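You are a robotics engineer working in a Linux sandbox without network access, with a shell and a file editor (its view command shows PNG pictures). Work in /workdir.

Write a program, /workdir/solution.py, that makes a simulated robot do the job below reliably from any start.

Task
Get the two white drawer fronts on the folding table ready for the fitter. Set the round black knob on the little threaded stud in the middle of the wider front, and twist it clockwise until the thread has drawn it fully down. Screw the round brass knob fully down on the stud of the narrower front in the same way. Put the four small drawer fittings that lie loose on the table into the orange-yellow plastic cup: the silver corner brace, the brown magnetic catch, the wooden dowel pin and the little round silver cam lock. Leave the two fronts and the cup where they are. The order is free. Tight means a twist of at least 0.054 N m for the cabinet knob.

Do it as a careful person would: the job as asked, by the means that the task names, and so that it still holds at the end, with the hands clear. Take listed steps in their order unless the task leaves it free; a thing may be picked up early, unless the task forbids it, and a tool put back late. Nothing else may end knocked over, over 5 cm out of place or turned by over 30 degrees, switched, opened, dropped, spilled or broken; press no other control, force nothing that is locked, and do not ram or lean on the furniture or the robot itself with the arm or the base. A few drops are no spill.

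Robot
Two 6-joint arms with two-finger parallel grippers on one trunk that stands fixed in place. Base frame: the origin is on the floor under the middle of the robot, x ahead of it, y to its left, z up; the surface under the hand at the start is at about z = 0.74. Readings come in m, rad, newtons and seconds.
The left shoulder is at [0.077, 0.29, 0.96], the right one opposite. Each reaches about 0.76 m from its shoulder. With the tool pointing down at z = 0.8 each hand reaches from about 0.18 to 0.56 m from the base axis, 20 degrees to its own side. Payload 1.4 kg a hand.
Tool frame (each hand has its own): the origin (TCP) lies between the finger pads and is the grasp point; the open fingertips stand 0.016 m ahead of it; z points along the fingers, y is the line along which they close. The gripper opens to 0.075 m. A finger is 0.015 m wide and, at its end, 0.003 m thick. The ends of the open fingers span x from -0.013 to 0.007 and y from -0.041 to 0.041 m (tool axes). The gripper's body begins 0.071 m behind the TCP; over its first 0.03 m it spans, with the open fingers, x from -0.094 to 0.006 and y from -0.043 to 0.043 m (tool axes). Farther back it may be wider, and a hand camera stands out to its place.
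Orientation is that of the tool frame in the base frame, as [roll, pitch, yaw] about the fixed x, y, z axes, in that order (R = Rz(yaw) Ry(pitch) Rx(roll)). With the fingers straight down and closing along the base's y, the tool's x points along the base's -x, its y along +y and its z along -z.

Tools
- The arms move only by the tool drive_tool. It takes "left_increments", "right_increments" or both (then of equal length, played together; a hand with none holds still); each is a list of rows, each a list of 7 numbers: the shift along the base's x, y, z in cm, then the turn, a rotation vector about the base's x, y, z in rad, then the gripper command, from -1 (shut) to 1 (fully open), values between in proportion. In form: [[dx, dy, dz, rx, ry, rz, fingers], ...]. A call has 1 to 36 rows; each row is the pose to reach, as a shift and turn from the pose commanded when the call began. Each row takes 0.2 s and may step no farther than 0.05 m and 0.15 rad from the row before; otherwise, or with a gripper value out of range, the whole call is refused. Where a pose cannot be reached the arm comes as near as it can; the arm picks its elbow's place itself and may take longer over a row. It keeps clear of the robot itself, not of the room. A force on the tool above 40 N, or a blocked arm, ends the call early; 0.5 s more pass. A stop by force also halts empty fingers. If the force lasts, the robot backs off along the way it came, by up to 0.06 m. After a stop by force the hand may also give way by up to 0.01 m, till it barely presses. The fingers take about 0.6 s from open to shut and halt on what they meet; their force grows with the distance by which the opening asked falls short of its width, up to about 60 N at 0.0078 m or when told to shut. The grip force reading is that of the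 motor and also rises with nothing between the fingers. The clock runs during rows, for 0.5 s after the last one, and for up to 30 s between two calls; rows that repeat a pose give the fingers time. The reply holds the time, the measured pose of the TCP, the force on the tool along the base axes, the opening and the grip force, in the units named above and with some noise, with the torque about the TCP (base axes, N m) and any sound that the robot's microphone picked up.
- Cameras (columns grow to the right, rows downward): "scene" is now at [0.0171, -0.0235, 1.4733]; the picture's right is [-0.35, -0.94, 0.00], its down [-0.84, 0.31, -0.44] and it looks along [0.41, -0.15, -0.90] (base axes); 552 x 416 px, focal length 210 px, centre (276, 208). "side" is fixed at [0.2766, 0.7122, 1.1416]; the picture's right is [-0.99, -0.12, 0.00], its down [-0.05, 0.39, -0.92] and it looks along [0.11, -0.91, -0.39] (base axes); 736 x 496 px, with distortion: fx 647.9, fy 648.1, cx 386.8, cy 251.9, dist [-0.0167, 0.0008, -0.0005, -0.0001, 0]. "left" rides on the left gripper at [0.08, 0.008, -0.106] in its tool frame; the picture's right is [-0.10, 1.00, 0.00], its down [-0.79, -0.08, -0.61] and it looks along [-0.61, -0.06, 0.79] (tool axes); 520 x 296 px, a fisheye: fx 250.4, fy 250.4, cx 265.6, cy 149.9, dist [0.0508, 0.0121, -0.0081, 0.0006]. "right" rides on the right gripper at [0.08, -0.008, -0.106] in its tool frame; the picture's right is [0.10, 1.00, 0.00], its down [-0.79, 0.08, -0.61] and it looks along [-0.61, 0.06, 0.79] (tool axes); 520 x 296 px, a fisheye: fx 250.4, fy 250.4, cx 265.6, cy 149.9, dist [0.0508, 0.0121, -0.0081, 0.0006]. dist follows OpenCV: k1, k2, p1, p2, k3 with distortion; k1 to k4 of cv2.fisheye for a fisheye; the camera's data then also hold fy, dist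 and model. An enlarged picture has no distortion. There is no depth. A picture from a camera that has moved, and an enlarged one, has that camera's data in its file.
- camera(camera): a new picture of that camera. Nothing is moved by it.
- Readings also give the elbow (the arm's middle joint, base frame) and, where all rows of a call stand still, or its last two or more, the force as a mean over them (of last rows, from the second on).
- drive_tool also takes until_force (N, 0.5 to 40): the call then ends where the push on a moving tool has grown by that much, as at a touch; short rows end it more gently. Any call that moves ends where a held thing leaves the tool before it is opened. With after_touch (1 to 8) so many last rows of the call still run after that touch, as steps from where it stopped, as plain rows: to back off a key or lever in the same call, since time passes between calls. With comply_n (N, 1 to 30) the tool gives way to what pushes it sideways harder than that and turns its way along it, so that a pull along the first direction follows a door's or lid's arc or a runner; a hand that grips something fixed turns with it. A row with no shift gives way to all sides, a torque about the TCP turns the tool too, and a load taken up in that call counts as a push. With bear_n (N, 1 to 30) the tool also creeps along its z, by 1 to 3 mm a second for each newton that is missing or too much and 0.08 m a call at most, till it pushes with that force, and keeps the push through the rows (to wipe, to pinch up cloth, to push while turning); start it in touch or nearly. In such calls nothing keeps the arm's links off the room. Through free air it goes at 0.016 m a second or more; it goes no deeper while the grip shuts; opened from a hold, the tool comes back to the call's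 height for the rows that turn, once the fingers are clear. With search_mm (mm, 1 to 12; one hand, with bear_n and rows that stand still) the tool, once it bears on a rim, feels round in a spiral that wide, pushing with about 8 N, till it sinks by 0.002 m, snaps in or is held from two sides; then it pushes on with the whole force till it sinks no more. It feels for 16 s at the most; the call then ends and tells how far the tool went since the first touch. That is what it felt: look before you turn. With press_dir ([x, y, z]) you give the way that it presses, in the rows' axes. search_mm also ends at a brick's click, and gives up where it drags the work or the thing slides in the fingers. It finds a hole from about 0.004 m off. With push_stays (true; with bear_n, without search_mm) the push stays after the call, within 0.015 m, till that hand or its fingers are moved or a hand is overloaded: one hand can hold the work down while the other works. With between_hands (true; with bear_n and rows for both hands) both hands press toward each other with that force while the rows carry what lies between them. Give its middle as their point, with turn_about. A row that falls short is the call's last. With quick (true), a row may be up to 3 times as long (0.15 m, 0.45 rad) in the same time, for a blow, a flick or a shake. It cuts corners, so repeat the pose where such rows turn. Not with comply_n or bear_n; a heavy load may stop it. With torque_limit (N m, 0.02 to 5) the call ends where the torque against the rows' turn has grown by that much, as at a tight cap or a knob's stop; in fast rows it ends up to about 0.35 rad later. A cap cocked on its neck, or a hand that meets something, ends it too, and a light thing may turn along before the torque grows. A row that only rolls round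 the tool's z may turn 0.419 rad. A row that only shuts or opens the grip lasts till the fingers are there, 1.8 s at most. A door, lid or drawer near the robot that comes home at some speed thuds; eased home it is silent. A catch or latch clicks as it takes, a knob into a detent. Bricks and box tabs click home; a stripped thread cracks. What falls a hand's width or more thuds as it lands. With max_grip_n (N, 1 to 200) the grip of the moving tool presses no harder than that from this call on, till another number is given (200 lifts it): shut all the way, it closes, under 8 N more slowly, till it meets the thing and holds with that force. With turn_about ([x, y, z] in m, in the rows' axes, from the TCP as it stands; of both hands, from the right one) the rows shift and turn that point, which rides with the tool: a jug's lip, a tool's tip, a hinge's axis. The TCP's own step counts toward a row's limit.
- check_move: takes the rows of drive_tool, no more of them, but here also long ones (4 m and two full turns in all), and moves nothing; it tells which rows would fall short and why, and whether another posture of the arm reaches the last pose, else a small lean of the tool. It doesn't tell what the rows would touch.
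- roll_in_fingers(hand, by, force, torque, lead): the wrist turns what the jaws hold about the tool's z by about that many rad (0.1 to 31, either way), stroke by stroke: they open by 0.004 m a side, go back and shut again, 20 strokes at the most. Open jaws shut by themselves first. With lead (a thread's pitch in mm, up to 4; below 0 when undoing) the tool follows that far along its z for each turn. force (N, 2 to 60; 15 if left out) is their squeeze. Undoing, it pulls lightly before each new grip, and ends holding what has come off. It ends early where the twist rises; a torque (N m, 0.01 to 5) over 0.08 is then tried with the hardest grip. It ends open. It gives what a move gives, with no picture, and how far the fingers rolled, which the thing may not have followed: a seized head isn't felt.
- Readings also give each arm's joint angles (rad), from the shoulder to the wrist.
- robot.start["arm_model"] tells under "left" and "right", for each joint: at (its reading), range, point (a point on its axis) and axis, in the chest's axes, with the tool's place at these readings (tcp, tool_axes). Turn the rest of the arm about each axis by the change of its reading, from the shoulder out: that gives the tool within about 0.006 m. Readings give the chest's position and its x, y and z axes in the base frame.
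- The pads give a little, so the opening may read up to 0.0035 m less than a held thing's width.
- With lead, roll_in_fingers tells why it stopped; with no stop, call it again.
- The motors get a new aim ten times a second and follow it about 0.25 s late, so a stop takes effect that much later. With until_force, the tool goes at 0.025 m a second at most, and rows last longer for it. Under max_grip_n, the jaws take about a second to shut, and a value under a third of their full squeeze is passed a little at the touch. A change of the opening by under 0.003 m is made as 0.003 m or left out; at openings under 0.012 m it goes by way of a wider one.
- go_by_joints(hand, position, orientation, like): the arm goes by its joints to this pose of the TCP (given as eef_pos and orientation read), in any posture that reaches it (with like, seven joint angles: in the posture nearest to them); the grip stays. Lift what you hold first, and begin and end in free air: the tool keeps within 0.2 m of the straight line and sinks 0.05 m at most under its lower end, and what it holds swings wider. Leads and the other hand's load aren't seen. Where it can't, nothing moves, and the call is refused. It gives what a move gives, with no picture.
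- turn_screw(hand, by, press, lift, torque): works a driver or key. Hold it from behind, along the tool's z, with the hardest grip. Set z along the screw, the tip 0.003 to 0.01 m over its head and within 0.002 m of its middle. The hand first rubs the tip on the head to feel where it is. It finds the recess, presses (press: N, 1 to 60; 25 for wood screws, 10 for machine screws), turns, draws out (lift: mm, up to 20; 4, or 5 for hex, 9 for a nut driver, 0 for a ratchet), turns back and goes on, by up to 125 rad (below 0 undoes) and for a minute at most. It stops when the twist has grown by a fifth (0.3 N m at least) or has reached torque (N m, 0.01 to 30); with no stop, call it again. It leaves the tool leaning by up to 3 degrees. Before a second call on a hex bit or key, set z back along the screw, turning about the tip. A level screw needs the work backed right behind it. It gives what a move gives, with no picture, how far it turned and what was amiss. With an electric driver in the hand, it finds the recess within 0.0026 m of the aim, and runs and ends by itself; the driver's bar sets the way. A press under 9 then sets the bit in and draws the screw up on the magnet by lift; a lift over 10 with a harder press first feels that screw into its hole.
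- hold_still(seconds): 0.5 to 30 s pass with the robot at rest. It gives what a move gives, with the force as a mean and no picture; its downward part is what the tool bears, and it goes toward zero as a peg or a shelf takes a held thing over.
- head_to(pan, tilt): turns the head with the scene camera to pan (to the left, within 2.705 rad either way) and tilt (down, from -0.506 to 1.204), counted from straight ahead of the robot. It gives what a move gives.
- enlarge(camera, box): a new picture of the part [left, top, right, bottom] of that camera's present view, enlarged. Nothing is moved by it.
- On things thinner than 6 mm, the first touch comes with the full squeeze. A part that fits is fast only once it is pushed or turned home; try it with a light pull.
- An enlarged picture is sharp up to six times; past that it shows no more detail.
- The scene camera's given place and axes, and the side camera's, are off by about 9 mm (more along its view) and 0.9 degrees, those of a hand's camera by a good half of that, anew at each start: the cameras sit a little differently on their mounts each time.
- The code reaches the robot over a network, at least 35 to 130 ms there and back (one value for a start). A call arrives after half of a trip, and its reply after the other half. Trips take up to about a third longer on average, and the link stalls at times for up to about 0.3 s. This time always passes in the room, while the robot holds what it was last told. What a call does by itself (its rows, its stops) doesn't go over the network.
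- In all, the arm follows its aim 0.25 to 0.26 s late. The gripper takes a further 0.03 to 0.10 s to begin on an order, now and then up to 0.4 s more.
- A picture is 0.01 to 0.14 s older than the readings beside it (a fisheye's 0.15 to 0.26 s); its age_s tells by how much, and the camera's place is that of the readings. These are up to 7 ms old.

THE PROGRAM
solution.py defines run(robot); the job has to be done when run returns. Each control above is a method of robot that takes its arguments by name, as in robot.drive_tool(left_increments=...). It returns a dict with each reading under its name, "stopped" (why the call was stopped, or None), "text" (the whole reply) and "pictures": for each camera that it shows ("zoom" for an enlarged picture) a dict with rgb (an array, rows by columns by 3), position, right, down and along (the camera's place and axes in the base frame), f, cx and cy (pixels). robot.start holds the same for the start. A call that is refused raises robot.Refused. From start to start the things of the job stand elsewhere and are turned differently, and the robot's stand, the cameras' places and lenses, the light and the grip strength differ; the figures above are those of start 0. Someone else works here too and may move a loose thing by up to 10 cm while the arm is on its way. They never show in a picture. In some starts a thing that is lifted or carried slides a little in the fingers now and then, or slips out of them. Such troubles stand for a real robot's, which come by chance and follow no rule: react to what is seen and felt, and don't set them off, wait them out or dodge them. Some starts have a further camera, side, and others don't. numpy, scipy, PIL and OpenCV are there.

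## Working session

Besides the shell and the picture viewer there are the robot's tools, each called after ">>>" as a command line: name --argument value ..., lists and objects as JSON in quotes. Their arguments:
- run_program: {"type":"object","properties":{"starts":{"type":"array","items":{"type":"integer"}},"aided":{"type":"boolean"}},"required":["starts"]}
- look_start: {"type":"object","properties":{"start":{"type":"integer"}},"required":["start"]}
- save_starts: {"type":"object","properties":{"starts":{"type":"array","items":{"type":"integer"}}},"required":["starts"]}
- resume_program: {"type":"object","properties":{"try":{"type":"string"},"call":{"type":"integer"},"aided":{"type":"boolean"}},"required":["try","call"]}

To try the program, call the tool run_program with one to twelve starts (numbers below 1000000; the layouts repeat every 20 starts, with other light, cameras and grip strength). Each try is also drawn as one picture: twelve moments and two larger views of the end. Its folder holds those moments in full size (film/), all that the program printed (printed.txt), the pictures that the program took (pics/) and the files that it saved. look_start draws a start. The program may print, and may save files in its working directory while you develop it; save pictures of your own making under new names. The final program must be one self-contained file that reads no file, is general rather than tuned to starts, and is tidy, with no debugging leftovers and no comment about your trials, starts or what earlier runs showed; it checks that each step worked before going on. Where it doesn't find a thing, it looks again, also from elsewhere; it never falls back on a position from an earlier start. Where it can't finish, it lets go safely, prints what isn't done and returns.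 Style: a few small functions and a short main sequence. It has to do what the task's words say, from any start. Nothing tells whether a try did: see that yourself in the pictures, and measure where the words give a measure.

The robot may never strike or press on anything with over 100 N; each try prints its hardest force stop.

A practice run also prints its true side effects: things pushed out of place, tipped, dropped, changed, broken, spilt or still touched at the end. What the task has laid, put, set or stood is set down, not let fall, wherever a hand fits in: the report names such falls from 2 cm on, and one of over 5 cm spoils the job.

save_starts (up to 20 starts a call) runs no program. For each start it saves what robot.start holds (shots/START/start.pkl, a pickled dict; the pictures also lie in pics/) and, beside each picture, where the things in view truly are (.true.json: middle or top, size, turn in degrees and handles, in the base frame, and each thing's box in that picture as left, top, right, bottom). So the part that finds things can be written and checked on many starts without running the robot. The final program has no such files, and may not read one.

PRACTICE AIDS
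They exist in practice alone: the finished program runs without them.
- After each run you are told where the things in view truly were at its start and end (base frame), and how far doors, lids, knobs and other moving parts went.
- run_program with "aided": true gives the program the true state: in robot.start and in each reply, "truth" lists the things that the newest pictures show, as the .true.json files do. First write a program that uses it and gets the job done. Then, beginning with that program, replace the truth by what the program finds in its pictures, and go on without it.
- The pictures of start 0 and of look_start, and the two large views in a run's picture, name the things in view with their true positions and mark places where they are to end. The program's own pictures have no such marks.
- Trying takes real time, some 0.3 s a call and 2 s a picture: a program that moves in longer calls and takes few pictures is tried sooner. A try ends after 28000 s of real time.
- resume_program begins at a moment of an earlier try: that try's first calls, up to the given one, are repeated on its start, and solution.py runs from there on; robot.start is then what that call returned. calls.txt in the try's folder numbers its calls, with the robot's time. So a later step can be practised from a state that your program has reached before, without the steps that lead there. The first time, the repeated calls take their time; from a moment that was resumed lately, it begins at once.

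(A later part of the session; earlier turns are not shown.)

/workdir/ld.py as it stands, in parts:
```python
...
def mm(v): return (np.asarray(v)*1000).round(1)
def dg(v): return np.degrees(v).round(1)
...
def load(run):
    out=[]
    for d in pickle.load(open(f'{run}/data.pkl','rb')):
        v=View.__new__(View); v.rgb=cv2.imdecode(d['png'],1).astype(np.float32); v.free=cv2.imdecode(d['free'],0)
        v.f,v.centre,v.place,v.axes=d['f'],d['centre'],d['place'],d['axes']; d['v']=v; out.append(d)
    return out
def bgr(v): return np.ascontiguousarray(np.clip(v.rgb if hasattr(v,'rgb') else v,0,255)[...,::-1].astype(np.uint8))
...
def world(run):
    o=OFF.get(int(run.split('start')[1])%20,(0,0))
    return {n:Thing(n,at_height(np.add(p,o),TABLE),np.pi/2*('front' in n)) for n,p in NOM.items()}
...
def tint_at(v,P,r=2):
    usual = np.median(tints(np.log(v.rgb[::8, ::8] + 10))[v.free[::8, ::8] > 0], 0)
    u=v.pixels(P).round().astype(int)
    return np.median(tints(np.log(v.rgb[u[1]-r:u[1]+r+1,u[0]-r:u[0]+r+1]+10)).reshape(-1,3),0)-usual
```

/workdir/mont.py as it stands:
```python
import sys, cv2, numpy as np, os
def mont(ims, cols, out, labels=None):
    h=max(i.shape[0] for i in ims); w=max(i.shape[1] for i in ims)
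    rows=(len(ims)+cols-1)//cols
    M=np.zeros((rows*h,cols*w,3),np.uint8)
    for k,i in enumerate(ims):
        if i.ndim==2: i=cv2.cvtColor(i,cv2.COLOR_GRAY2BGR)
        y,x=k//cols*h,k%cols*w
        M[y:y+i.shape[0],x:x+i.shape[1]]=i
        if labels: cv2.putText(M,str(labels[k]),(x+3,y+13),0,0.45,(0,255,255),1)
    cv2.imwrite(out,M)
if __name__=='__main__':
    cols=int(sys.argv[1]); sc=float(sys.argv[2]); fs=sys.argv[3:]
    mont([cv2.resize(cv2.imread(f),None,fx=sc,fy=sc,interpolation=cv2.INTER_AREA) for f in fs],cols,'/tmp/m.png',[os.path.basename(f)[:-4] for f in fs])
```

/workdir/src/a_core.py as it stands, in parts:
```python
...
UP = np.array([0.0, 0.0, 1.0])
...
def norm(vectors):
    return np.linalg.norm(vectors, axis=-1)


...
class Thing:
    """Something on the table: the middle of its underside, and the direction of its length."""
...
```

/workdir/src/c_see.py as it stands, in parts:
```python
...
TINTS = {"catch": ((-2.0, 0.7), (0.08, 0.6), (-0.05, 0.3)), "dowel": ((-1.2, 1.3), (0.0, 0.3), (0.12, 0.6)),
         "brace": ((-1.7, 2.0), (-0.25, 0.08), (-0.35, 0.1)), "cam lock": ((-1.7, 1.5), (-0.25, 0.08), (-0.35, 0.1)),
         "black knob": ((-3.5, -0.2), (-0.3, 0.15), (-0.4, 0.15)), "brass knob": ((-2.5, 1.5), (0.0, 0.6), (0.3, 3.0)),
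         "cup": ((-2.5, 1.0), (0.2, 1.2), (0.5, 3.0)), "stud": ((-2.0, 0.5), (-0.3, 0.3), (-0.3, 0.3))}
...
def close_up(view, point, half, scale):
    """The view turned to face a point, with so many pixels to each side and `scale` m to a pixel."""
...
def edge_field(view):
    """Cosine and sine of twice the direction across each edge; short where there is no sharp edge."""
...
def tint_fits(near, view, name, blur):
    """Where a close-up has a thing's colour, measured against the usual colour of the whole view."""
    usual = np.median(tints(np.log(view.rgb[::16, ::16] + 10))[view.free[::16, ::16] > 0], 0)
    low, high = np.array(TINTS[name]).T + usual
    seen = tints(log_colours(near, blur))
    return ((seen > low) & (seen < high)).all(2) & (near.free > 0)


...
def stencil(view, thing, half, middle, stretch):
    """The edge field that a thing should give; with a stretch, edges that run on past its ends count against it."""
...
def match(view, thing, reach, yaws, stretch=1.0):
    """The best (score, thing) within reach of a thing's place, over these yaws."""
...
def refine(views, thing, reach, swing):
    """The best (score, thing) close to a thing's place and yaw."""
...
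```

View /tmp/m.png

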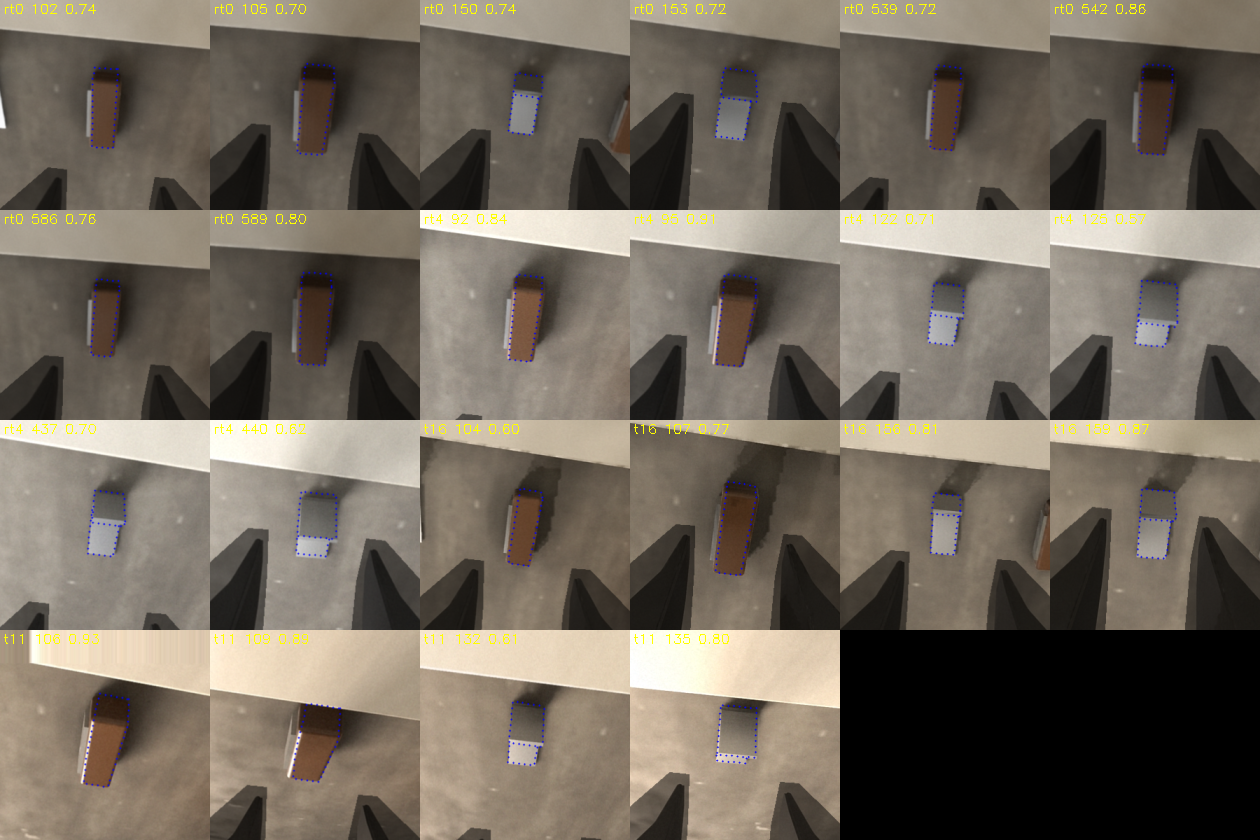

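```bash
cd /workdir; cat > t_a.py <<'E'
from ld import *
import ld
run='runs/009_start4'
D=load(run)
for d in D:
    if d['tag'] in ('brace',):
        v=d['v']; c=world(run)['brace']
        s,t=refine([v],c,0.025,np.radians(12))
        print(d['meta']['n'],s,mm(t.place),dg(t.yaw),tint_at(v,t.place+UP*.0144), 'nostretch',match(v,t,0.01,[t.yaw])[0])
        old=TINTS['brace']; TINTS['brace']=((-9,9),)*3
        s,t=refine([v],c,0.025,np.radians(12)); print('   nogate',s,mm(t.place),dg(t.yaw),tint_at(v,t.place+UP*.0144))
        TINTS['brace']=old
E
python3 t_a.py; cat t_det.py
```

```text
122 0.7113162279129028 [ 596.4 -295.3  740. ] 0.0 [ 0.105 -0.045 -0.074] nostretch 0.5459290742874146
   nogate 0.7113162279129028 [ 596.4 -295.3  740. ] 0.0 [ 0.105 -0.045 -0.074]
125 0.5712692141532898 [ 595.9 -295.4  740. ] 0.0 [ 0.023 -0.031 -0.062] nostretch 0.5950971841812134
   nogate 0.5712692141532898 [ 595.9 -295.4  740. ] 0.0 [ 0.023 -0.031 -0.062]
437 0.6956530213356018 [ 593.9 -292.   740. ] 0.0 [ 0.074 -0.042 -0.076] nostretch 0.6224207878112793
   nogate 0.6956530213356018 [ 593.9 -292.   740. ] 0.0 [ 0.074 -0.042 -0.076]
440 0.622738778591156 [ 591.7 -292.   740. ] 1.6 [-0.013 -0.035 -0.057] nostretch 0.5773499011993408
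   nogate 0.622738778591156 [ 591.7 -292.   740. ] 1.6 [-0.013 -0.035 -0.057]
from ld import *
import time,sys
R={}
for run in sorted(glob.glob(sys.argv[1] if len(sys.argv)>1 else 'runs/00[68]*')):
    D=load(run); W=world(run); vs=tiles_of(run,D)
    mid=(W['wide front'].place+W['narrow front'].place)/2
    t=time.time(); s=''
    v=D[0]['v']; m=v.on_level(v.centre,TABLE)
    for n in FRONT_OF.values():
        c=candidates([v],n,grid(m,0.16,(3,5)),0.09); s+=f" {c[0][0]:.2f} {mm(c[0][1].place-W[n].place)[:2]} {dg(c[0][1].yaw)}"
    R.setdefault('fronts',[]).append(s+f' {time.time()-t:.1f}s')
    for n in ('cam lock','brace','catch','dowel','black knob','brass knob','cup'):
        t=time.time(); s=''
        for tag,c in [('S',candidates(vs,n,grid(mid+[0.04,0,0],0.09,(7,9)),0.05,6))]+[('H',candidates([d['v']],n,[W[n].place],0.025)) for d in D if d['tag']==n and n!='cup'][:2]:
            tr=[x for x in c if norm(x[1].place-W[n].place)<0.02]; fa=[x for x in c if norm(x[1].place-W[n].place)>=0.02]
            s+=f" {tag} "+(f"{tr[0][0]:.2f} ({np.degrees(tr[0][1].yaw):.0f})" if tr else 'none')+(f" f{fa[0][0]:.2f}@{fa[0][1].place[0]-W['cup'].place[0]+.56:.2f},{fa[0][1].place[1]-W['cup'].place[1]-.01:.2f}" if fa else '')
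        R.setdefault(n,[]).append(s+f' {time.time()-t:.1f}s')
for n in R: print(n); print('\n'.join(R[n]))
```

```bash
cd /workdir; cat > t_a.py <<'E'
from ld import *
run='runs/009_start4'
D=load(run)
v=[d['v'] for d in D if d['tag']=='brace'][1]
for dx,dy in product((-2,0,0.3,2),(-1,0,1)):
    c=Thing('brace',np.array([.5964+dx/1000,-.2953+dy/1000,.74]),0.)
    s1,t1=match(v,c,0.025,np.radians(np.linspace(-12,12,7)),1.6)
    s,t=refine([v],c,0.025,np.radians(12))
    print(dx,dy,round(s1,2),mm(t1.place),dg(t1.yaw),round(s,2),mm(t.place),dg(t.yaw))
c=Thing('brace',np.array([.5959,-.2954,.74]),0.)
middle = c.place + c.size * UP * 0.6
scale = max(norm(middle - v.place) / v.f * 0.75, norm(c.size) / 100); print(scale, norm(middle - v.place) / v.f)
near=close_up(v,middle,70,scale); f=edge_field(near); p=stencil(near,c,70,near.centre,1.6)
al=tint_fits(near,v,'brace',0.002/scale)
ims=[bgr(near),(norm(f)*255).astype(np.uint8),np.clip(norm(p)/norm(p).max()*255,0,255).astype(np.uint8),al.astype(np.uint8)*255]
mont([cv2.resize(i,None,fx=2,fy=2,interpolation=0) for i in ims],4,'/tmp/m.png')
E
python3 t_a.py
```

```text
-2 -1 0.62 [ 579.9 -294.1  740. ] 8.0 0.49 [ 591.4 -295.3  740. ] 4.4
-2 0 0.64 [ 580.  -294.1  740. ] 8.0 0.5 [ 591.6 -295.3  740. ] 4.4
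-2 1 0.63 [ 580.1 -294.1  740. ] 8.0 0.51 [ 591.7 -295.2  740. ] 4.4
0 -1 0.71 [ 595.5 -295.4  740. ] 0.0 0.66 [ 595.5 -295.4  740. ] 0.0
0 0 0.7 [ 579.3 -294.   740. ] 8.0 0.37 [ 590.9 -295.6  740. ] 4.4
0 1 0.72 [ 579.4 -294.   740. ] 8.0 0.4 [ 591.1 -295.6  740. ] 4.4
0.3 -1 0.68 [ 579.5 -294.   740. ] 8.0 0.39 [ 591.1 -295.6  740. ] 4.4
0.3 0 0.72 [ 579.  -294.1  740. ] 8.0 0.34 [ 590.5 -295.2  740. ] 4.4
0.3 1 0.72 [ 579.2 -294.5  740. ] 8.0 0.35 [ 590.7 -295.7  740. ] 4.4
2 -1 0.72 [ 579.2 -294.2  740. ] 8.0 0.39 [ 590.8 -295.4  740. ] 4.4
2 0 0.73 [ 579.5 -295.5  740. ] 4.0 0.39 [ 590.9 -295.8  740. ] 2.8
2 1 0.72 [ 579.6 -295.5  740. ] 4.0 0.4 [ 591.1 -295.7  740. ] 2.8
0.0004931531202375182 0.00033426615576151317
```

View /tmp/m.png

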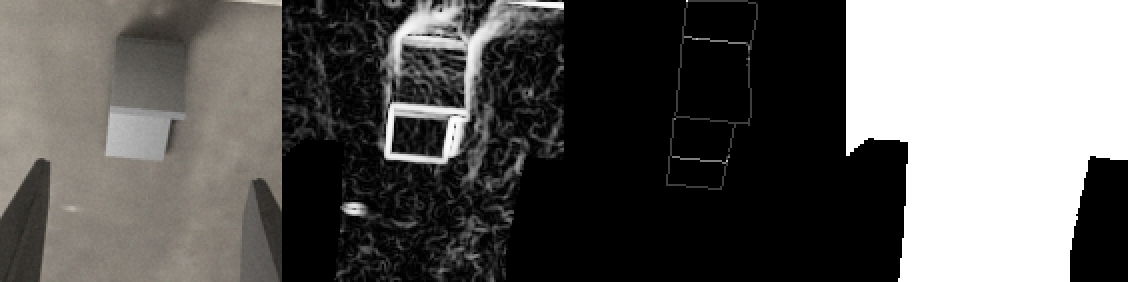

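```bash
cd /workdir; cat > t_spot.py <<'E'
from ld import *
import sys
rng=np.random.default_rng(0)
def ref(v,thing,reach,swing,stretch):
    for share in (1, 0.3):
        yaws = thing.yaw + share * swing * np.linspace(-1, 1, 7 if swing else 1)
        score, thing = match(v, thing, share * reach, yaws, stretch)
    return score,thing
for n in ('brace','catch','dowel'):
  for run in sorted(glob.glob('runs/00[6789]*')):
    if not os.path.exists(run+'/data.pkl'): continue
    D=load(run)
    for d in D:
        if d['tag']==n:
            v=d['v']; c=world(run)[n]; s=''
            for st in (1.0,1.6):
                R=[ref(v,Thing(n,c.place+np.append(rng.normal(0,.004,2),0),rng.normal(0,.05)),0.025,np.radians(12),st) for _ in range(5)]
                P=np.array([t.place-c.place for _,t in R]); sc=[x for x,_ in R]
                s+=f' | {min(sc):.2f}-{max(sc):.2f} {mm(np.median(P,0))[:2]} sp {mm(np.ptp(P,axis=0))[:2]} yaw {dg(np.array([t.yaw for _,t in R])).min()}..{dg(np.array([t.yaw for _,t in R])).max()}'
            print(n,run[5:],s,flush=True)
E
timeout 550 python3 t_spot.py
```

```text
brace 006_start1  | 0.59-0.62 [ 0.9 -2.4] sp [0.5 0.4] yaw -1.4..-0.4 | 0.69-0.73 [ 4.8 -2.5] sp [0.6 0.4] yaw -1.6..-0.5
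brace 006_start11  | 0.60-0.64 [ 6.3 -2.7] sp [0.1 0.3] yaw -1.7..-0.6 | 0.66-0.70 [ 7.  -2.6] sp [1.2 0.4] yaw -1.4..-0.7
brace 006_start16  | 0.62-0.70 [ 3.1 -3.5] sp [0.5 0.5] yaw -0.6..0.5 | 0.76-0.80 [ 3.1 -3.5] sp [0.2 0.4] yaw -0.7..0.5
brace 006_start3  | 0.66-0.69 [ 1.6 -3.9] sp [0.5 0.4] yaw -1.0..0.4 | 0.75-0.79 [ 1.9 -4.1] sp [0.4 0.5] yaw -0.7..0.1
brace 006_start4  | 0.58-0.59 [ 1.4 -2.2] sp [4.2 0.3] yaw -1.2..-0.4 | 0.73-0.74 [ 5.8 -2.1] sp [0.5 0.2] yaw -0.9..-0.1
brace 006_start9  | 0.63-0.68 [ 1.3 -3.1] sp [3.5 0.3] yaw -0.9..0.4 | 0.71-0.75 [ 5.  -2.9] sp [0.5 0.5] yaw -0.7..0.3
brace 008_start0  | 0.69-0.71 [-0.7 -0.6] sp [0.3 0.5] yaw -1.0..0.4 | 0.65-0.76 [-0.7 -0.5] sp [0.4 0.6] yaw -1.7..0.5
brace 008_start0  | 0.71-0.73 [-3.6 -0.8] sp [0.5 0.6] yaw -1.2..0.2 | 0.76-0.78 [-3.6 -0.7] sp [0.4 0.3] yaw -0.6..0.4
brace 008_start16  | 0.68-0.75 [ -9.2 -11.4] sp [0.3 0.3] yaw -1.2..1.0 | 0.78-0.82 [ -9.1 -11.4] sp [0.3 0.3] yaw -1.3..-0.4
brace 008_start16  | 0.73-0.76 [ -6.7 -11.5] sp [0.6 0.2] yaw -0.9..-0.0 | 0.80-0.86 [ -6.6 -11.4] sp [0.5 0.5] yaw -1.2..1.0
brace 008_start4  | 0.59-0.62 [6.1 5.6] sp [0.6 0.3] yaw -0.1..0.4 | 0.69-0.69 [9.8 6. ] sp [0.8 0.3] yaw -0.8..0.5
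brace 008_start4  | 0.63-0.67 [9.3 5.9] sp [0.8 0.3] yaw -1.0..0.3 | 0.78-0.83 [9.4 6.1] sp [0.4 0.2] yaw -0.1..0.8
brace 009_start0  | 0.67-0.71 [-2.4 -0.8] sp [0.7 0.5] yaw -0.9..0.8 | 0.72-0.75 [-1.2 -0.7] sp [0.2 0.4] yaw -1.3..0.9
brace 009_start0  | 0.64-0.68 [-2.4 -1. ] sp [0.8 0.2] yaw -0.6..0.3 | 0.67-0.72 [-1.5 -1. ] sp [1.5 0.2] yaw -0.7..0.3
brace 009_start11  | 0.59-0.62 [ 4.9 -8.3] sp [0.8 0.4] yaw -1.6..-0.5 | 0.39-0.61 [ 5.  -8.2] sp [6.  4.9] yaw -1.3..14.1
brace 009_start11  | 0.60-0.63 [ 4.5 -7.9] sp [8.4 0.4] yaw -2.0..1.4 | 0.75-0.87 [-2.8 -6.7] sp [6.3 2. ] yaw 0.9..4.5
brace 009_start16  | 0.70-0.71 [-10.1 -14.5] sp [0.4 0.4] yaw -0.8..0.6 | 0.76-0.84 [-10.2 -14.4] sp [0.3 0.3] yaw -0.5..0.4
brace 009_start16  | 0.52-0.76 [ -9.2 -13.9] sp [0.4 0.9] yaw -0.6..3.5 | 0.74-0.86 [ -9. -14.] sp [0.5 0.8] yaw -0.5..2.2
brace 009_start4  | 0.55-0.57 [2.6 4.4] sp [0.6 0.2] yaw -0.8..0.5 | 0.68-0.72 [6.7 4.3] sp [0.6 0.4] yaw -0.3..0.3
brace 009_start4  | 0.58-0.60 [5.3 4.7] sp [0.6 0.3] yaw 0.2..0.9 | 0.55-0.61 [5.8 4.4] sp [4.2 0.5] yaw -1.5..2.6
brace 009_start4  | 0.61-0.62 [0.4 8.1] sp [0.6 0.4] yaw -1.1..0.5 | 0.67-0.73 [3.5 8. ] sp [0.2 0.6] yaw -0.3..0.2
brace 009_start4  | 0.62-0.63 [4.2 8.4] sp [0.6 0.5] yaw -0.9..-0.2 | 0.58-0.65 [4.5 8.5] sp [3.8 0.3] yaw -0.3..0.1
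catch 006_start1  | 0.75-0.76 [ 7.4 -2.8] sp [0.3 0.2] yaw -1.5..-0.8 | 0.80-0.84 [ 7.4 -3.1] sp [0.4 0.3] yaw -0.8..4.3
catch 006_start11  | 0.69-0.72 [ 9.4 -0.1] sp [1.  0.8] yaw -2.9..-1.9 | 0.94-0.96 [ 9.6 -0.1] sp [0.7 0.2] yaw -3.0..-2.0
catch 006_start16  | 0.00-0.00 [-1.5  1.4] sp [7.6 5.2] yaw -3.6..5.3 | 0.00-0.17 [-2.4 -2.7] sp [44.5 35. ] yaw -6.0..-1.1
catch 006_start3  | 0.50-0.54 [ 6.1 -4.2] sp [0.4 0.9] yaw -3.7..-0.4 | 0.57-0.68 [ 6.3 -4.1] sp [6.5 0.5] yaw -4.7..-0.6
catch 006_start4  | 0.76-0.77 [4.  0.1] sp [0.6 0.3] yaw -1.1..0.1 | 0.87-0.90 [4.5 0.1] sp [0.2 0.4] yaw -1.6..1.0
catch 006_start9  | 0.65-0.67 [ 4.  -3.7] sp [0.5 0.4] yaw -0.8..0.4 | 0.78-0.82 [ 4.  -3.8] sp [0.5 0.4] yaw -0.2..0.5
catch 009_start0  | 0.61-0.62 [-2.3 -1.2] sp [0.5 0.5] yaw -0.5..1.2 | 0.74-0.76 [-1.7 -1. ] sp [0.4 0.6] yaw 0.6..1.6
catch 009_start0  | 0.64-0.65 [-2.7 -0.6] sp [0.2 0.3] yaw -1.2..-0.6 | 0.68-0.72 [-2.2 -0.6] sp [0.9 0.3] yaw -3.0..-1.2
catch 009_start0  | 0.63-0.63 [-2.9  1.5] sp [0.4 0.4] yaw -2.7..-1.1 | 0.70-0.71 [-3.6  1.9] sp [0.4 0.3] yaw -2.1..0.9
catch 009_start0  | 0.68-0.69 [-2.4  2.6] sp [0.5 0.2] yaw -1.1..-0.2 | 0.84-0.86 [-2.5  2.4] sp [0.4 0.4] yaw -2.0..-1.1
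catch 009_start0  | 0.61-0.63 [-3.3 -0.3] sp [0.4 0.2] yaw -4.3..-3.3 | 0.75-0.77 [-3.6 -0.1] sp [0.5 0.5] yaw -4.4..-2.5
catch 009_start0  | 0.65-0.66 [-3.7  0.8] sp [0.2 0.6] yaw -2.9..-1.5 | 0.78-0.81 [-3.7  0.8] sp [0.4 0.3] yaw -4.6..-1.6
catch 009_start11  | 0.73-0.74 [ 6.3 -3.9] sp [1.  0.3] yaw -0.7..-0.3 | 0.88-0.94 [ 7.2 -3.9] sp [0.9 0.5] yaw -1.4..-0.5
catch 009_start11  | 0.55-0.61 [11.8 -5. ] sp [3.6 1.4] yaw -1.1..3.9 | 0.65-0.93 [11.7 -5. ] sp [1.3 0.5] yaw 0.2..0.7
catch 009_start16  | 0.49-0.50 [-5.5 -8.1] sp [0.3 0.8] yaw -2.2..0.5 | 0.59-0.61 [-5.5 -8.1] sp [0.4 0.8] yaw -4.5..-2.2
catch 009_start16  | 0.63-0.64 [ -2.8 -10.3] sp [0.6 0.4] yaw -1.5..-0.2 | 0.75-0.79 [ -2.7 -10.2] sp [0.5 0.3] yaw -1.7..-0.7
catch 009_start4  | 0.72-0.74 [5.2 4.5] sp [0.5 0.7] yaw -0.2..1.4 | 0.81-0.84 [5.2 4.7] sp [0.8 0.8] yaw -0.8..1.4
catch 009_start4  | 0.72-0.73 [5.6 5.3] sp [0.7 0.2] yaw 0.9..2.0 | 0.89-0.93 [5.4 5.4] sp [0.8 0.6] yaw -0.3..0.8
dowel 006_start1  | 0.82-0.83 [7.6 1.4] sp [0.5 0.2] yaw -0.4..0.6 | 0.93-0.95 [7.5 1.4] sp [0.4 0.4] yaw -1.3..-0.3
dowel 006_start11  | 0.70-0.72 [21.9 -5.2] sp [0.7 0.3] yaw -0.7..0.4 | 0.74-0.75 [22.4 -4.9] sp [0.5 0.3] yaw -1.6..-0.5
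dowel 006_start16  | 0.70-0.72 [7.7 1.2] sp [0.4 0.2] yaw -0.0..0.8 | 0.74-0.77 [7.9 1.4] sp [0.4 0.2] yaw 0.2..0.9
dowel 006_start3  | 0.71-0.74 [3.8 1.1] sp [1.  0.3] yaw -0.0..0.9 | 0.81-0.83 [3.8 1.1] sp [0.2 0.3] yaw -0.6..0.2
dowel 006_start4  | 0.79-0.81 [11.4  2.6] sp [0.5 0.4] yaw -0.7..0.9 | 0.96-1.01 [11.   2.6] sp [0.4 0.3] yaw -0.2..0.3
dowel 006_start9  | 0.81-0.82 [4.7 1.3] sp [0.3 0.2] yaw 0.9..1.2 | 0.94-0.97 [4.6 1.3] sp [0.4 0.3] yaw 0.6..1.9
dowel 007_start0  | 0.82-0.84 [-2.1  3.1] sp [0.3 0.2] yaw -0.4..0.3 | 0.91-0.95 [-2.1  2.9] sp [0.3 0.5] yaw -0.4..1.9
dowel 007_start0  | 0.79-0.79 [-4.6  3.4] sp [0.3 0.2] yaw -0.2..0.7 | 0.91-0.92 [-4.8  3.5] sp [0.4 0.4] yaw 0.5..1.0
dowel 007_start16  | 0.66-0.69 [-7.5 -6.3] sp [0.6 0.3] yaw -0.3..0.6 | 0.74-0.79 [-7.5 -6.2] sp [0.4 0.2] yaw 0.3..0.6
dowel 007_start16  | 0.61-0.62 [-3.7 -8. ] sp [0.5 0.1] yaw -0.4..1.0 | 0.74-0.77 [-3.7 -7.6] sp [0.2 0.5] yaw 0.3..1.6
dowel 007_start4  | 0.78-0.80 [6.2 9.7] sp [1.7 0.4] yaw -0.1..0.9 | 0.89-0.96 [6.  9.7] sp [1.3 0.5] yaw -0.5..1.8
dowel 007_start4  | 0.60-0.67 [14.2 10.5] sp [0.7 0.3] yaw -0.7..1.1 | 0.73-0.85 [14.5 10.4] sp [0.9 0.4] yaw -1.5..0.9
dowel 008_start0  | 0.80-0.81 [-3.1  4.1] sp [0.7 0.1] yaw -0.1..0.5 | 0.88-0.89 [-3.2  4.1] sp [1.  0.4] yaw 0.5..1.1
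dowel 008_start0  | 0.00-0.00 [-1.2 -1.5] sp [12.8 12.6] yaw -3.6..2.5 | 0.00-0.00 [-0.1  5. ] sp [ 3.9 15.5] yaw -3.1..6.8
dowel 008_start0  | 0.00-0.00 [ 3.9 -3.2] sp [15.8  7.1] yaw -5.4..2.6 | 0.00-0.00 [-1.5 -2.1] sp [10.4 12.5] yaw -6.0..3.5
dowel 008_start0  | 0.00-0.00 [ 0.5 -2.9] sp [5.8 8. ] yaw -8.1..2.1 | 0.00-0.00 [0.8 1. ] sp [16.5  9.6] yaw -2.3..3.9
dowel 008_start11  | 0.76-0.79 [10.2 -9.4] sp [0.7 0.2] yaw -1.4..0.2 | 0.89-0.92 [10.5 -9.5] sp [0.7 0.4] yaw -1.4..-0.4
dowel 008_start11  | 0.70-0.74 [ 15.  -10.4] sp [0.5 0.3] yaw -1.5..-0.8 | 0.78-0.84 [ 15.1 -10.5] sp [0.5 0.5] yaw -0.8..0.7
dowel 008_start16  | 0.68-0.70 [-6.6 -5.4] sp [0.6 0.1] yaw -0.5..0.3 | 0.77-0.79 [-6.8 -5.4] sp [0.5 0.4] yaw -1.1..1.2
dowel 008_start16  | 0.57-0.60 [-2.8 -7.7] sp [0.5 0.1] yaw -1.2..0.7 | 0.69-0.74 [-2.8 -7.5] sp [0.6 1.2] yaw -0.8..1.4
dowel 008_start4  | 0.81-0.83 [11.   9.9] sp [0.4 0.2] yaw -0.3..1.4 | 0.99-1.00 [11.2  9.8] sp [0.3 0.2] yaw 0.5..1.3
dowel 008_start4  | 0.62-0.75 [16.2  7.4] sp [1.4 0.5] yaw -2.4..1.1 | 0.84-0.92 [15.9  7.5] sp [0.7 0.3] yaw -0.3..0.5
dowel 009_start0  | 0.81-0.82 [-2.6  2.8] sp [0.2 0.4] yaw -0.1..0.7 | 0.90-0.93 [-2.5  2.7] sp [0.3 0.4] yaw -0.1..1.2
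dowel 009_start0  | 0.79-0.81 [-2.5  3.1] sp [0.4 0.4] yaw -0.0..1.0 | 0.93-0.97 [-2.7  2.8] sp [0.3 0.1] yaw -0.7..0.3
dowel 009_start11  | 0.75-0.78 [ 5.3 -8.9] sp [0.4 0.4] yaw -1.3..-0.5 | 0.86-0.89 [ 5.1 -9. ] sp [0.5 0.5] yaw -1.1..-0.0
dowel 009_start11  | 0.74-0.76 [ 5.4 -9.2] sp [0.5 0.5] yaw -2.1..0.0 | 0.87-0.89 [ 5.4 -9.5] sp [0.7 0.4] yaw -0.9..0.2
dowel 009_start4  | 0.81-0.83 [8.1 9.4] sp [0.7 0.4] yaw 0.5..1.1 | 0.95-0.97 [8.  9.4] sp [0.4 0.3] yaw -0.6..1.8
dowel 009_start4  | 0.63-0.70 [13.3  7.4] sp [0.9 0.4] yaw -0.6..1.4 | 0.70-0.91 [13.1  7.5] sp [0.8 0.4] yaw -2.7..1.3
```

```bash
cd /workdir; grep -A5 'release lean' runs/009_start11/dev.txt | cut -c1-230; grep -h -e 'in hand' -e 'over #' -e '  stud ' -e 'pressed # [0-9]* \[' -e 'turned # [0-9]* \[' runs/009_start*/dev.txt | cut -c1-220; sed -n 20,30p runs/009_start16/calls.txt | cut -c1-150
```

```text
  release lean 44.0 low 19.0 cup [659.7  29.5 745.1] [658.8  36.  740. ] room 11.1
  in cup [ 2.3  0.4 67.9] # 47 t 87.7 tcp [668.1  26.4 851.8] z [ 36.5 -16.3] j6 0.016 F [12.4 -5.7 -1. ] T [0.04 0.09 0.01] w 0.0079 36.8
  in cup [-4.8  0.5 26.3] # 48 t 89.5 tcp [661.1  26.5 810.2] z [ 35.4 -16.2] j6 0.016 F [ 7.9 -4.2 -0.9] T [0.03 0.08 0.03] w 0.0079 36.1
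  in cup [ 4.9 -2.5 16.3] # 49 t 91.2 tcp [670.7  23.5 800.2] z [ 37.4 -16.6] j6 0.016 F [ 8.  -3.  -0.2] T [ 0.03  0.16 -0.06] w 0.0079 37.4
   # 51 [('parts ', [0.66, 0.04, 0.77], 0.0, 0, 0.74), ('dowel ', [0.678, 0.03, 0.784], -24.0, 17, 0.773)]
== cam lock 54 239 96.8
--
  release lean 44.0 low 19.0 cup [660.6  29.4 745. ] [658.8  36.  740. ] room 8.0
  in cup [ 1.6 -2.  77.3] # 76 t 134.0 tcp [668.4  23.9 858.7] z [ 36.8 -17.1] j6 0.009 F [-14.    6.4  -0.5] T [-0.09 -0.06  0.05] w 0.0137 27.0
  in cup [-1.4  1.  33.5] # 77 t 136.0 tcp [665.5  26.9 814.8] z [ 36.1 -16.2] j6 0.014 F [-8.6  4.7  0.3] T [-0.06  0.01 -0.04] w 0.0137 27.0
  in cup [0.4 0.  0.7] # 78 t 137.8 tcp [667.3  25.9 782.1] z [ 36.3 -16.2] j6 0.016 F [ 1.2 -1.1  0.7] T [0.05 0.03 0.02] w 0.0137 27.4
   # 80 [('parts ', [0.66, 0.04, 0.77], 0.0, 0, 0.74), ('dowel ', [0.659, 0.044, 0.749], -6.0, 0, 0.744), ('cam lo', [0.673, 0.033, 0.767], -15.0, 20, 0.759)]
== catch 82 356 142.0
--
  release lean 56.0 low 30.0 cup [663.5  37.8 745.7] [658.8  36.  740. ] room 9.1
  in cup [ 1.1  0.7 76.6] # 122 t 209.8 tcp [670.3  40.8 871.9] z [41.8 23.6] j6 0.037 F [-9.5 -5.3 -0.1] T [ 0.07 -0.03 -0.03] w 0.0151 26.7
  in cup [-1.7 -0.3 33.2] # 123 t 211.7 tcp [667.4  39.8 828.4] z [41.1 23.3] j6 0.023 F [ 6.2  3.1 -0.6] T [-0.02  0.13  0.01] w 0.0151 26.8
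  in cup [-1.3 -0.6 -1.7] # 124 t 213.5 tcp [667.8  39.5 793.6] z [41.3 23. ] j6 0.028 F [-9.5 -5.9  0.6] T [0.01 0.   0.03] w 0.0151 26.8
   # 126 [('parts ', [0.66, 0.04, 0.77], 0.0, 0, 0.74), ('magnet', [0.674, 0.048, 0.777], 30.0, 15, 0.765), ('dowel ', [0.659, 0.047, 0.749], -5.0, 0, 0.744), ('cam lo', [0.681, 0.019, 0.751], -9.0, 90, 0.741)]
== brace 128 526 217.7
--
  release lean 52.0 low 13.0 cup [663.6  38.  745.6] [658.8  36.  740. ] room 1.3
  in cup [ 1.   0.8 77.3] # 148 t 252.6 tcp [648.6  29.8 852.3] z [39.9 22.2] j6 0.024 F [-9.4 -5.5 -0.1] T [ 0.04 -0.06  0.01] w 0.0155 20.9
  in cup [-0.9 -1.2 35.4] # 149 t 254.6 tcp [646.7  27.8 810.4] z [39.3 21.9] j6 0.03 F [-4.  -1.9  1.8] T [-0.04 -0.04  0.  ] w 0.0155 21.2
  in cup [ 4.7  4.1 13.3] # 150 t 256.4 tcp [652.3  33.1 788.3] z [40.2 22.6] j6 0.031 F [-6.6 -4.9  3.3] T [-0.01  0.04  0.01] w 0.0155 20.9
   # 152 [('corner', [0.666, 0.046, 0.777], 30.0, 23, 0.764), ('parts ', [0.661, 0.041, 0.771], 0.0, 0, 0.74), ('magnet', [0.667, 0.053, 0.752], 8.0, 90, 0.744), ('dowel ', [0.639, 0.028, 0.749], -51.0, 0, 0.744), ('cam lo', [0.67
== black knob 155 651 262.6
  stud [ 407.  -158.2  759. ] # 203 [('deep d', [0.41, -0.16, 0.749], 90.0, 0, 0.74), ('cabine', [0.411, -0.161, 0.81], 75.0, 1, 0.795)]
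  in hand [-0.9  0.7 27.2] [ 0.6 -0.7] tcp [ 407.5 -158.5  821.6]
  over # 210 [('deep d', [0.41, -0.16, 0.749], 90.0, 0, 0.74), ('cabine', [0.411, -0.161, 0.788], 75.0, 0, 0.773)]
  pressed # 215 [('deep d', [0.412, -0.16, 0.749], 90.0, 0, 0.74), ('cabine', [0.411, -0.16, 0.783], 74.0, 5, 0.766)]
  turned # 219 [('deep d', [0.412, -0.16, 0.749], 90.0, 0, 0.74), ('cabine', [0.413, -0.16, 0.783], -121.0, 5, 0.766)]
  stud [395.  142.2 759. ] # 448 [('small ', [0.4, 0.14, 0.749], 90.0, 0, 0.74), ('cabine', [0.4, 0.14, 0.81], 118.0, 0, 0.795)]
  in hand [-0.8 -0.5 28.8] [ 0.7 -0. ] tcp [394.9 141.6 822.4]
  over # 454 [('small ', [0.4, 0.14, 0.749], 90.0, 0, 0.74), ('cabine', [0.4, 0.139, 0.788], 118.0, 0, 0.773)]
  pressed # 460 [('small ', [0.399, 0.14, 0.749], 90.0, 0, 0.74), ('cabine', [0.4, 0.14, 0.782], 118.0, 0, 0.767)]
  turned # 464 [('small ', [0.4, 0.14, 0.749], 90.0, 0, 0.74), ('cabine', [0.4, 0.14, 0.78], -77.0, 0, 0.765)]
  stud [ 508.6 -116.   759. ] # 180 [('deep d', [0.51, -0.11, 0.749], 90.0, 0, 0.74), ('cabine', [0.51, -0.11, 0.807], 81.0, 1, 0.792)]
  in hand [-0.8  0.8 28.2] [0.5 0.7] tcp [ 508.5 -115.9  821.7]
  over # 187 [('deep d', [0.51, -0.11, 0.749], 90.0, 0, 0.74), ('cabine', [0.51, -0.111, 0.785], 81.0, 0, 0.77)]
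  pressed # 192 [('deep d', [0.51, -0.11, 0.749], 90.0, 0, 0.74), ('cabine', [0.51, -0.11, 0.782], 81.0, 0, 0.767)]
  turned # 195 [('deep d', [0.51, -0.11, 0.749], 90.0, 0, 0.74), ('cabine', [0.51, -0.11, 0.781], 35.0, 0, 0.767)]
  stud [497.2 185.  759. ] # 444 [('small ', [0.5, 0.19, 0.749], 90.0, 0, 0.74), ('cabine', [0.5, 0.19, 0.807], 112.0, 1, 0.792)]
  in hand [-1.4  0.8 28.9] [0.7 0. ] tcp [497.7 184.5 821.1]
  over # 451 [('small ', [0.5, 0.19, 0.749], 90.0, 0, 0.74), ('cabine', [0.499, 0.189, 0.785], 112.0, 0, 0.771)]
  pressed # 456 [('small ', [0.498, 0.189, 0.749], 90.0, 0, 0.74), ('cabine', [0.499, 0.189, 0.783], 112.0, 5, 0.767)]
  turned # 460 [('small ', [0.498, 0.189, 0.749], 90.0, 0, 0.74), ('cabine', [0.497, 0.189, 0.783], -83.0, 7, 0.766)]
  stud [ 461.2 -256.7  759. ] # 181 [('deep d', [0.46, -0.26, 0.749], 90.0, 0, 0.74), ('cabine', [0.46, -0.261, 0.808], 81.0, 1, 0.793)]
  in hand [-1.4  0.5 27.7] [0.2 0.5] tcp [ 461.4 -258.2  821.3]
  over # 188 [('deep d', [0.46, -0.26, 0.749], 90.0, 0, 0.74), ('cabine', [0.46, -0.261, 0.786], 81.0, 1, 0.771)]
  pressed # 194 [('deep d', [0.46, -0.261, 0.749], 90.0, 0, 0.74), ('cabine', [0.46, -0.261, 0.782], 81.0, 0, 0.767)]
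  turned # 198 [('deep d', [0.46, -0.261, 0.749], 90.0, 0, 0.74), ('cabine', [0.46, -0.261, 0.78], -114.0, 0, 0.765)]
  stud [446.   46.7 759. ] # 340 [('small ', [0.45, 0.04, 0.749], 90.0, 0, 0.74), ('cabine', [0.45, 0.039, 0.806], 115.0, 1, 0.791)]
  in hand [ 0.8  0.6 31.3] [0.3 0.3] tcp [447.2  46.  822.3]
  over # 347 [('small ', [0.45, 0.04, 0.749], 90.0, 0, 0.74), ('cabine', [0.452, 0.039, 0.789], 115.0, 0, 0.774)]
  pressed # 353 [('small ', [0.45, 0.04, 0.749], 90.0, 0, 0.74), ('cabine', [0.45, 0.04, 0.782], 114.0, 0, 0.767)]
  turned # 357 [('small ', [0.45, 0.04, 0.749], 90.0, 0, 0.74), ('cabine', [0.45, 0.04, 0.78], -81.0, 0, 0.765)]
20 51.4 s hold_still
21 51.5 s enlarge
22 54.7 s drive_tool
23 55.8 s hold_still
24 55.9 s enlarge
25 58.3 s drive_tool
26 59.4 s hold_still
27 59.5 s enlarge
28 61.2 s drive_tool
29 62.6 s drive_tool
30 67.1 s drive_tool
```

```bash
cd /workdir; grep -A9 'over # 210' runs/009_start0/dev.txt | cut -c1-170;  grep -A9 'over # 451' runs/009_start11/dev.txt | cut -c1-170; grep -A9 'over # 347' runs/009_start4/dev.txt | cut -c1-170; grep learn runs/009_start4/dev.txt | head -16; grep learn runs/009_start16/dev.txt | head -8
```

```text
  over # 210 [('deep d', [0.41, -0.16, 0.749], 90.0, 0, 0.74), ('cabine', [0.411, -0.161, 0.788], 75.0, 0, 0.773)]
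  down 1.0 1.4 # 211 t 385.6 tcp [ 407.1 -158.5  795.5] z [ 0.8 -0.3] j6 -1.58 F [0.1 0.2 3.5] T [ 0.01  0.12 -0.02] w 0.0304 23.2
  pressed # 215 [('deep d', [0.412, -0.16, 0.749], 90.0, 0, 0.74), ('cabine', [0.411, -0.16, 0.783], 74.0, 5, 0.766)]
  pressed # 215 t 389.0 tcp [ 407.  -158.4  795.1] z [ 0.8 -0.3] j6 -1.58 F [-2.4  0.1  5.3] T [ 0.05  0.2  -0.01] w 0.0304 22.8
  turned # 219 [('deep d', [0.412, -0.16, 0.749], 90.0, 0, 0.74), ('cabine', [0.413, -0.16, 0.783], -121.0, 5, 0.766)]
  turned # 219 t 400.3 tcp [ 408.5 -157.5  795. ] z [-0.6  1.3] j6 1.566 F [1.2 0.8 4.2] T [-0.15  0.03  0.07] w 0.0304 23.1
  pull 1.2
  pulled # 220 t 401.6 tcp [ 407.9 -157.6  796.2] z [-0.8  1.3] j6 1.571 F [ 1.9  2.  -2.9] T [ 0.03 -0.03  0.02] w 0.0304 23.3
   learn [-1.1 -0.3 -0.8] [-0.   0.2  0. ] rest [-1.2 -0.3 -0.6] [-0.   0.2  0. ]
   spot black knob 0.86 [-2.5  3.1] 0.0
  over # 451 [('small ', [0.5, 0.19, 0.749], 90.0, 0, 0.74), ('cabine', [0.499, 0.189, 0.785], 112.0, 0, 0.771)]
  down 1.0 1.5 # 452 t 735.3 tcp [496.8 182.7 797.4] z [-0.2 -0.8] j6 1.609 F [ 3.  -0.4  2.5] T [ 0.04  0.06 -0.03] w 0.0306 21.8
  pressed # 456 [('small ', [0.498, 0.189, 0.749], 90.0, 0, 0.74), ('cabine', [0.499, 0.189, 0.783], 112.0, 5, 0.767)]
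  pressed # 456 t 738.6 tcp [496.9 183.1 797. ] z [-0.2 -0.8] j6 1.609 F [ 0.4 -0.9  3.8] T [ 0.1   0.05 -0.03] w 0.0306 20.5
  turned # 460 [('small ', [0.498, 0.189, 0.749], 90.0, 0, 0.74), ('cabine', [0.497, 0.189, 0.783], -83.0, 7, 0.766)]
  turned # 460 t 749.7 tcp [494.7 187.3 797.6] z [0.6 0.2] j6 -1.593 F [ 0.8 -1.   3.6] T [-0.07  0.22  0.05] w 0.0306 27.4
  pull 1.1
  pulled # 461 t 750.9 tcp [494.7 187.4 798.7] z [0.6 0.2] j6 -1.595 F [-0.5 -0.8 -1.9] T [ 0.04 -0.01  0.06] w 0.0306 26.9
   learn [ 2.8 -0.  -1. ] [ 0.  -0.2 -0. ] rest [ 2.8  0.  -0.7] [ 0.  -0.2 -0. ]
   spot brass knob 0.73 [-0.2  2.6] 0.0
  over # 347 [('small ', [0.45, 0.04, 0.749], 90.0, 0, 0.74), ('cabine', [0.452, 0.039, 0.789], 115.0, 0, 0.774)]
  down 1.0 0.7 # 348 t 626.4 tcp [447.4  46.  798.9] z [-0.3 -0.3] j6 1.52 F [ 3.6 -1.9  3.8] T [ 0.06 -0.06 -0.03] w 0.0306 21.4
  down 4.0 0.4 # 349 t 628.0 tcp [447.8  46.5 798.6] z [-0.3 -0.3] j6 1.522 F [ 2.5 -0.5  4.6] T [ 0.08 -0.05 -0.02] w 0.0306 21.4
  pressed # 353 [('small ', [0.45, 0.04, 0.749], 90.0, 0, 0.74), ('cabine', [0.45, 0.04, 0.782], 114.0, 0, 0.767)]
  pressed # 353 t 631.6 tcp [448.   46.7 798.5] z [-0.3 -0.4] j6 1.522 F [ 2.2 -0.5  4.5] T [ 0.11  0.02 -0.08] w 0.0306 21.2
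  turned # 357 [('small ', [0.45, 0.04, 0.749], 90.0, 0, 0.74), ('cabine', [0.45, 0.04, 0.78], -81.0, 0, 0.765)]
  turned # 357 t 643.0 tcp [446.8  42.9 795.9] z [3.  0.5] j6 -1.669 F [ 3.5 -2.7  2.1] T [0.07 0.03 0.06] w 0.0306 21.9
  pull 0.5
  pulled # 358 t 644.4 tcp [446.   43.9 796.4] z [2.8 0.6] j6 -1.674 F [ 2.2 -0.7 -2.2] T [-0.04 -0.18  0.02] w 0.0306 21.3
   learn [ 2.  -0.5 -0.9] [ 0.  -0.1  0. ] rest [ 2.  -0.5 -0.8] [ 0.  -0.1  0. ]
   learn [ 0.6 -4.3 -3.4] [-3.1  0.8  5.6] rest [0.  0.2 0. ] [-0.1  0.   0.1]
   learn [5.9 1.8 6.3] [ 0.2 -0.1 -0.1] rest [0.1 0.  0.1] [-0.  0. -0.]
   learn [-2.2  1.3  0.9] [0.  0.6 0.5] rest [-0.9  0.3  0.2] [0.  0.2 0.3]
   learn [-3.1 -1.7 -1.2] [-0.1 -0.1 -0.2] rest [-1.6 -1.3 -0.2] [ 0.  -0.  -0.1]
   learn [ 0.3 -1.  -0.1] [ 0.2 -0.2 -0.1] rest [ 0.2 -0.9 -0.1] [ 0.2 -0.1 -0.1]
   learn [ 3.5 -3.2  3.2] [-3.1  0.9  5.6] rest [0.  0.2 0.1] [-0.1  0.   0.1]
   learn [2.2 0.1 0.1] [ 0.2 -0.2 -0. ] rest [0.9 0.2 0.1] [ 0.  -0.1 -0. ]
   learn [0.  1.1 1.2] [0.2 0.5 0.5] rest [-0.3  0.3  0.5] [0.1 0.2 0.4]
   learn [-2.  -0.7 -0.5] [-0.2 -0.  -0.2] rest [-1.3 -0.6 -0.2] [-0.1  0.  -0.1]
   learn [ 0.3 -1.2 -0.4] [ 0.2 -0.1 -0. ] rest [ 0.2 -1.1 -0.3] [ 0.2 -0.1  0. ]
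   learn [ 0.8  0.5 -2.1] [ 0.7 -0.   0.1] rest [ 1.1  1.5 -0.8] [0.2 0.  0.1]
   learn [ 0.3  0.  -0.6] [ 0.2 -0.  -0. ] rest [ 0.2  0.1 -0.4] [ 0.2 -0.  -0. ]
   learn [-0.  -0.  -0.6] [ 0.1 -0.   0. ] rest [-0.1  0.  -0.4] [ 0.1 -0.   0. ]
   learn [ 0.   0.  -0.2] [ 0. -0.  0.] rest [ 0.   0.  -0.2] [ 0. -0.  0.]
   learn [2.  0.6 1.1] [0.1 0.5 0.2] rest [1.6 0.7 0.6] [0.  0.4 0.2]
   learn [1.2 3.3 0.9] [-0.6  0.5  0. ] rest [1.  3.  0.6] [-0.5  0.4  0. ]
   learn [-16.2 -11.3  -5. ] [-2.5 -4.1 -0.1] rest [-0.3  0.2 -0.3] [-0.1 -0.1 -0. ]
   learn [-3.2 -1.3  1.7] [ 0.  -0.3 -0.5] rest [-0. -0.  0.] [ 0. -0. -0.]
   learn [ 0.1  3.  -2.1] [-0.7  0.1  0.4] rest [-0.   0.5 -0.3] [-0.1  0.   0.2]
   learn [-2.8 -2.5  2.3] [0.4 0.  0.1] rest [-1.8 -1.6  1.2] [0.3 0.2 0.1]
   learn [ 7.1 -5.1  7.7] [0.8 2.2 0.5] rest [ 7.  -4.8  7.5] [0.8 2.2 0.5]
   learn [-19.2 -13.2  -1.8] [-2.6 -4.2 -0.1] rest [-0.3  0.2 -0.3] [-0.1 -0.1 -0. ]
   learn [-0.4  0.7 -1.3] [-0.1 -0.3 -0.5] rest [-0.   0.4 -0.3] [-0.1 -0.1 -0.2]
   learn [ 0.5  2.3 -2.4] [-0.6  0.1  0.2] rest [ 0.3  0.7 -0.7] [-0.1  0.   0.2]
```

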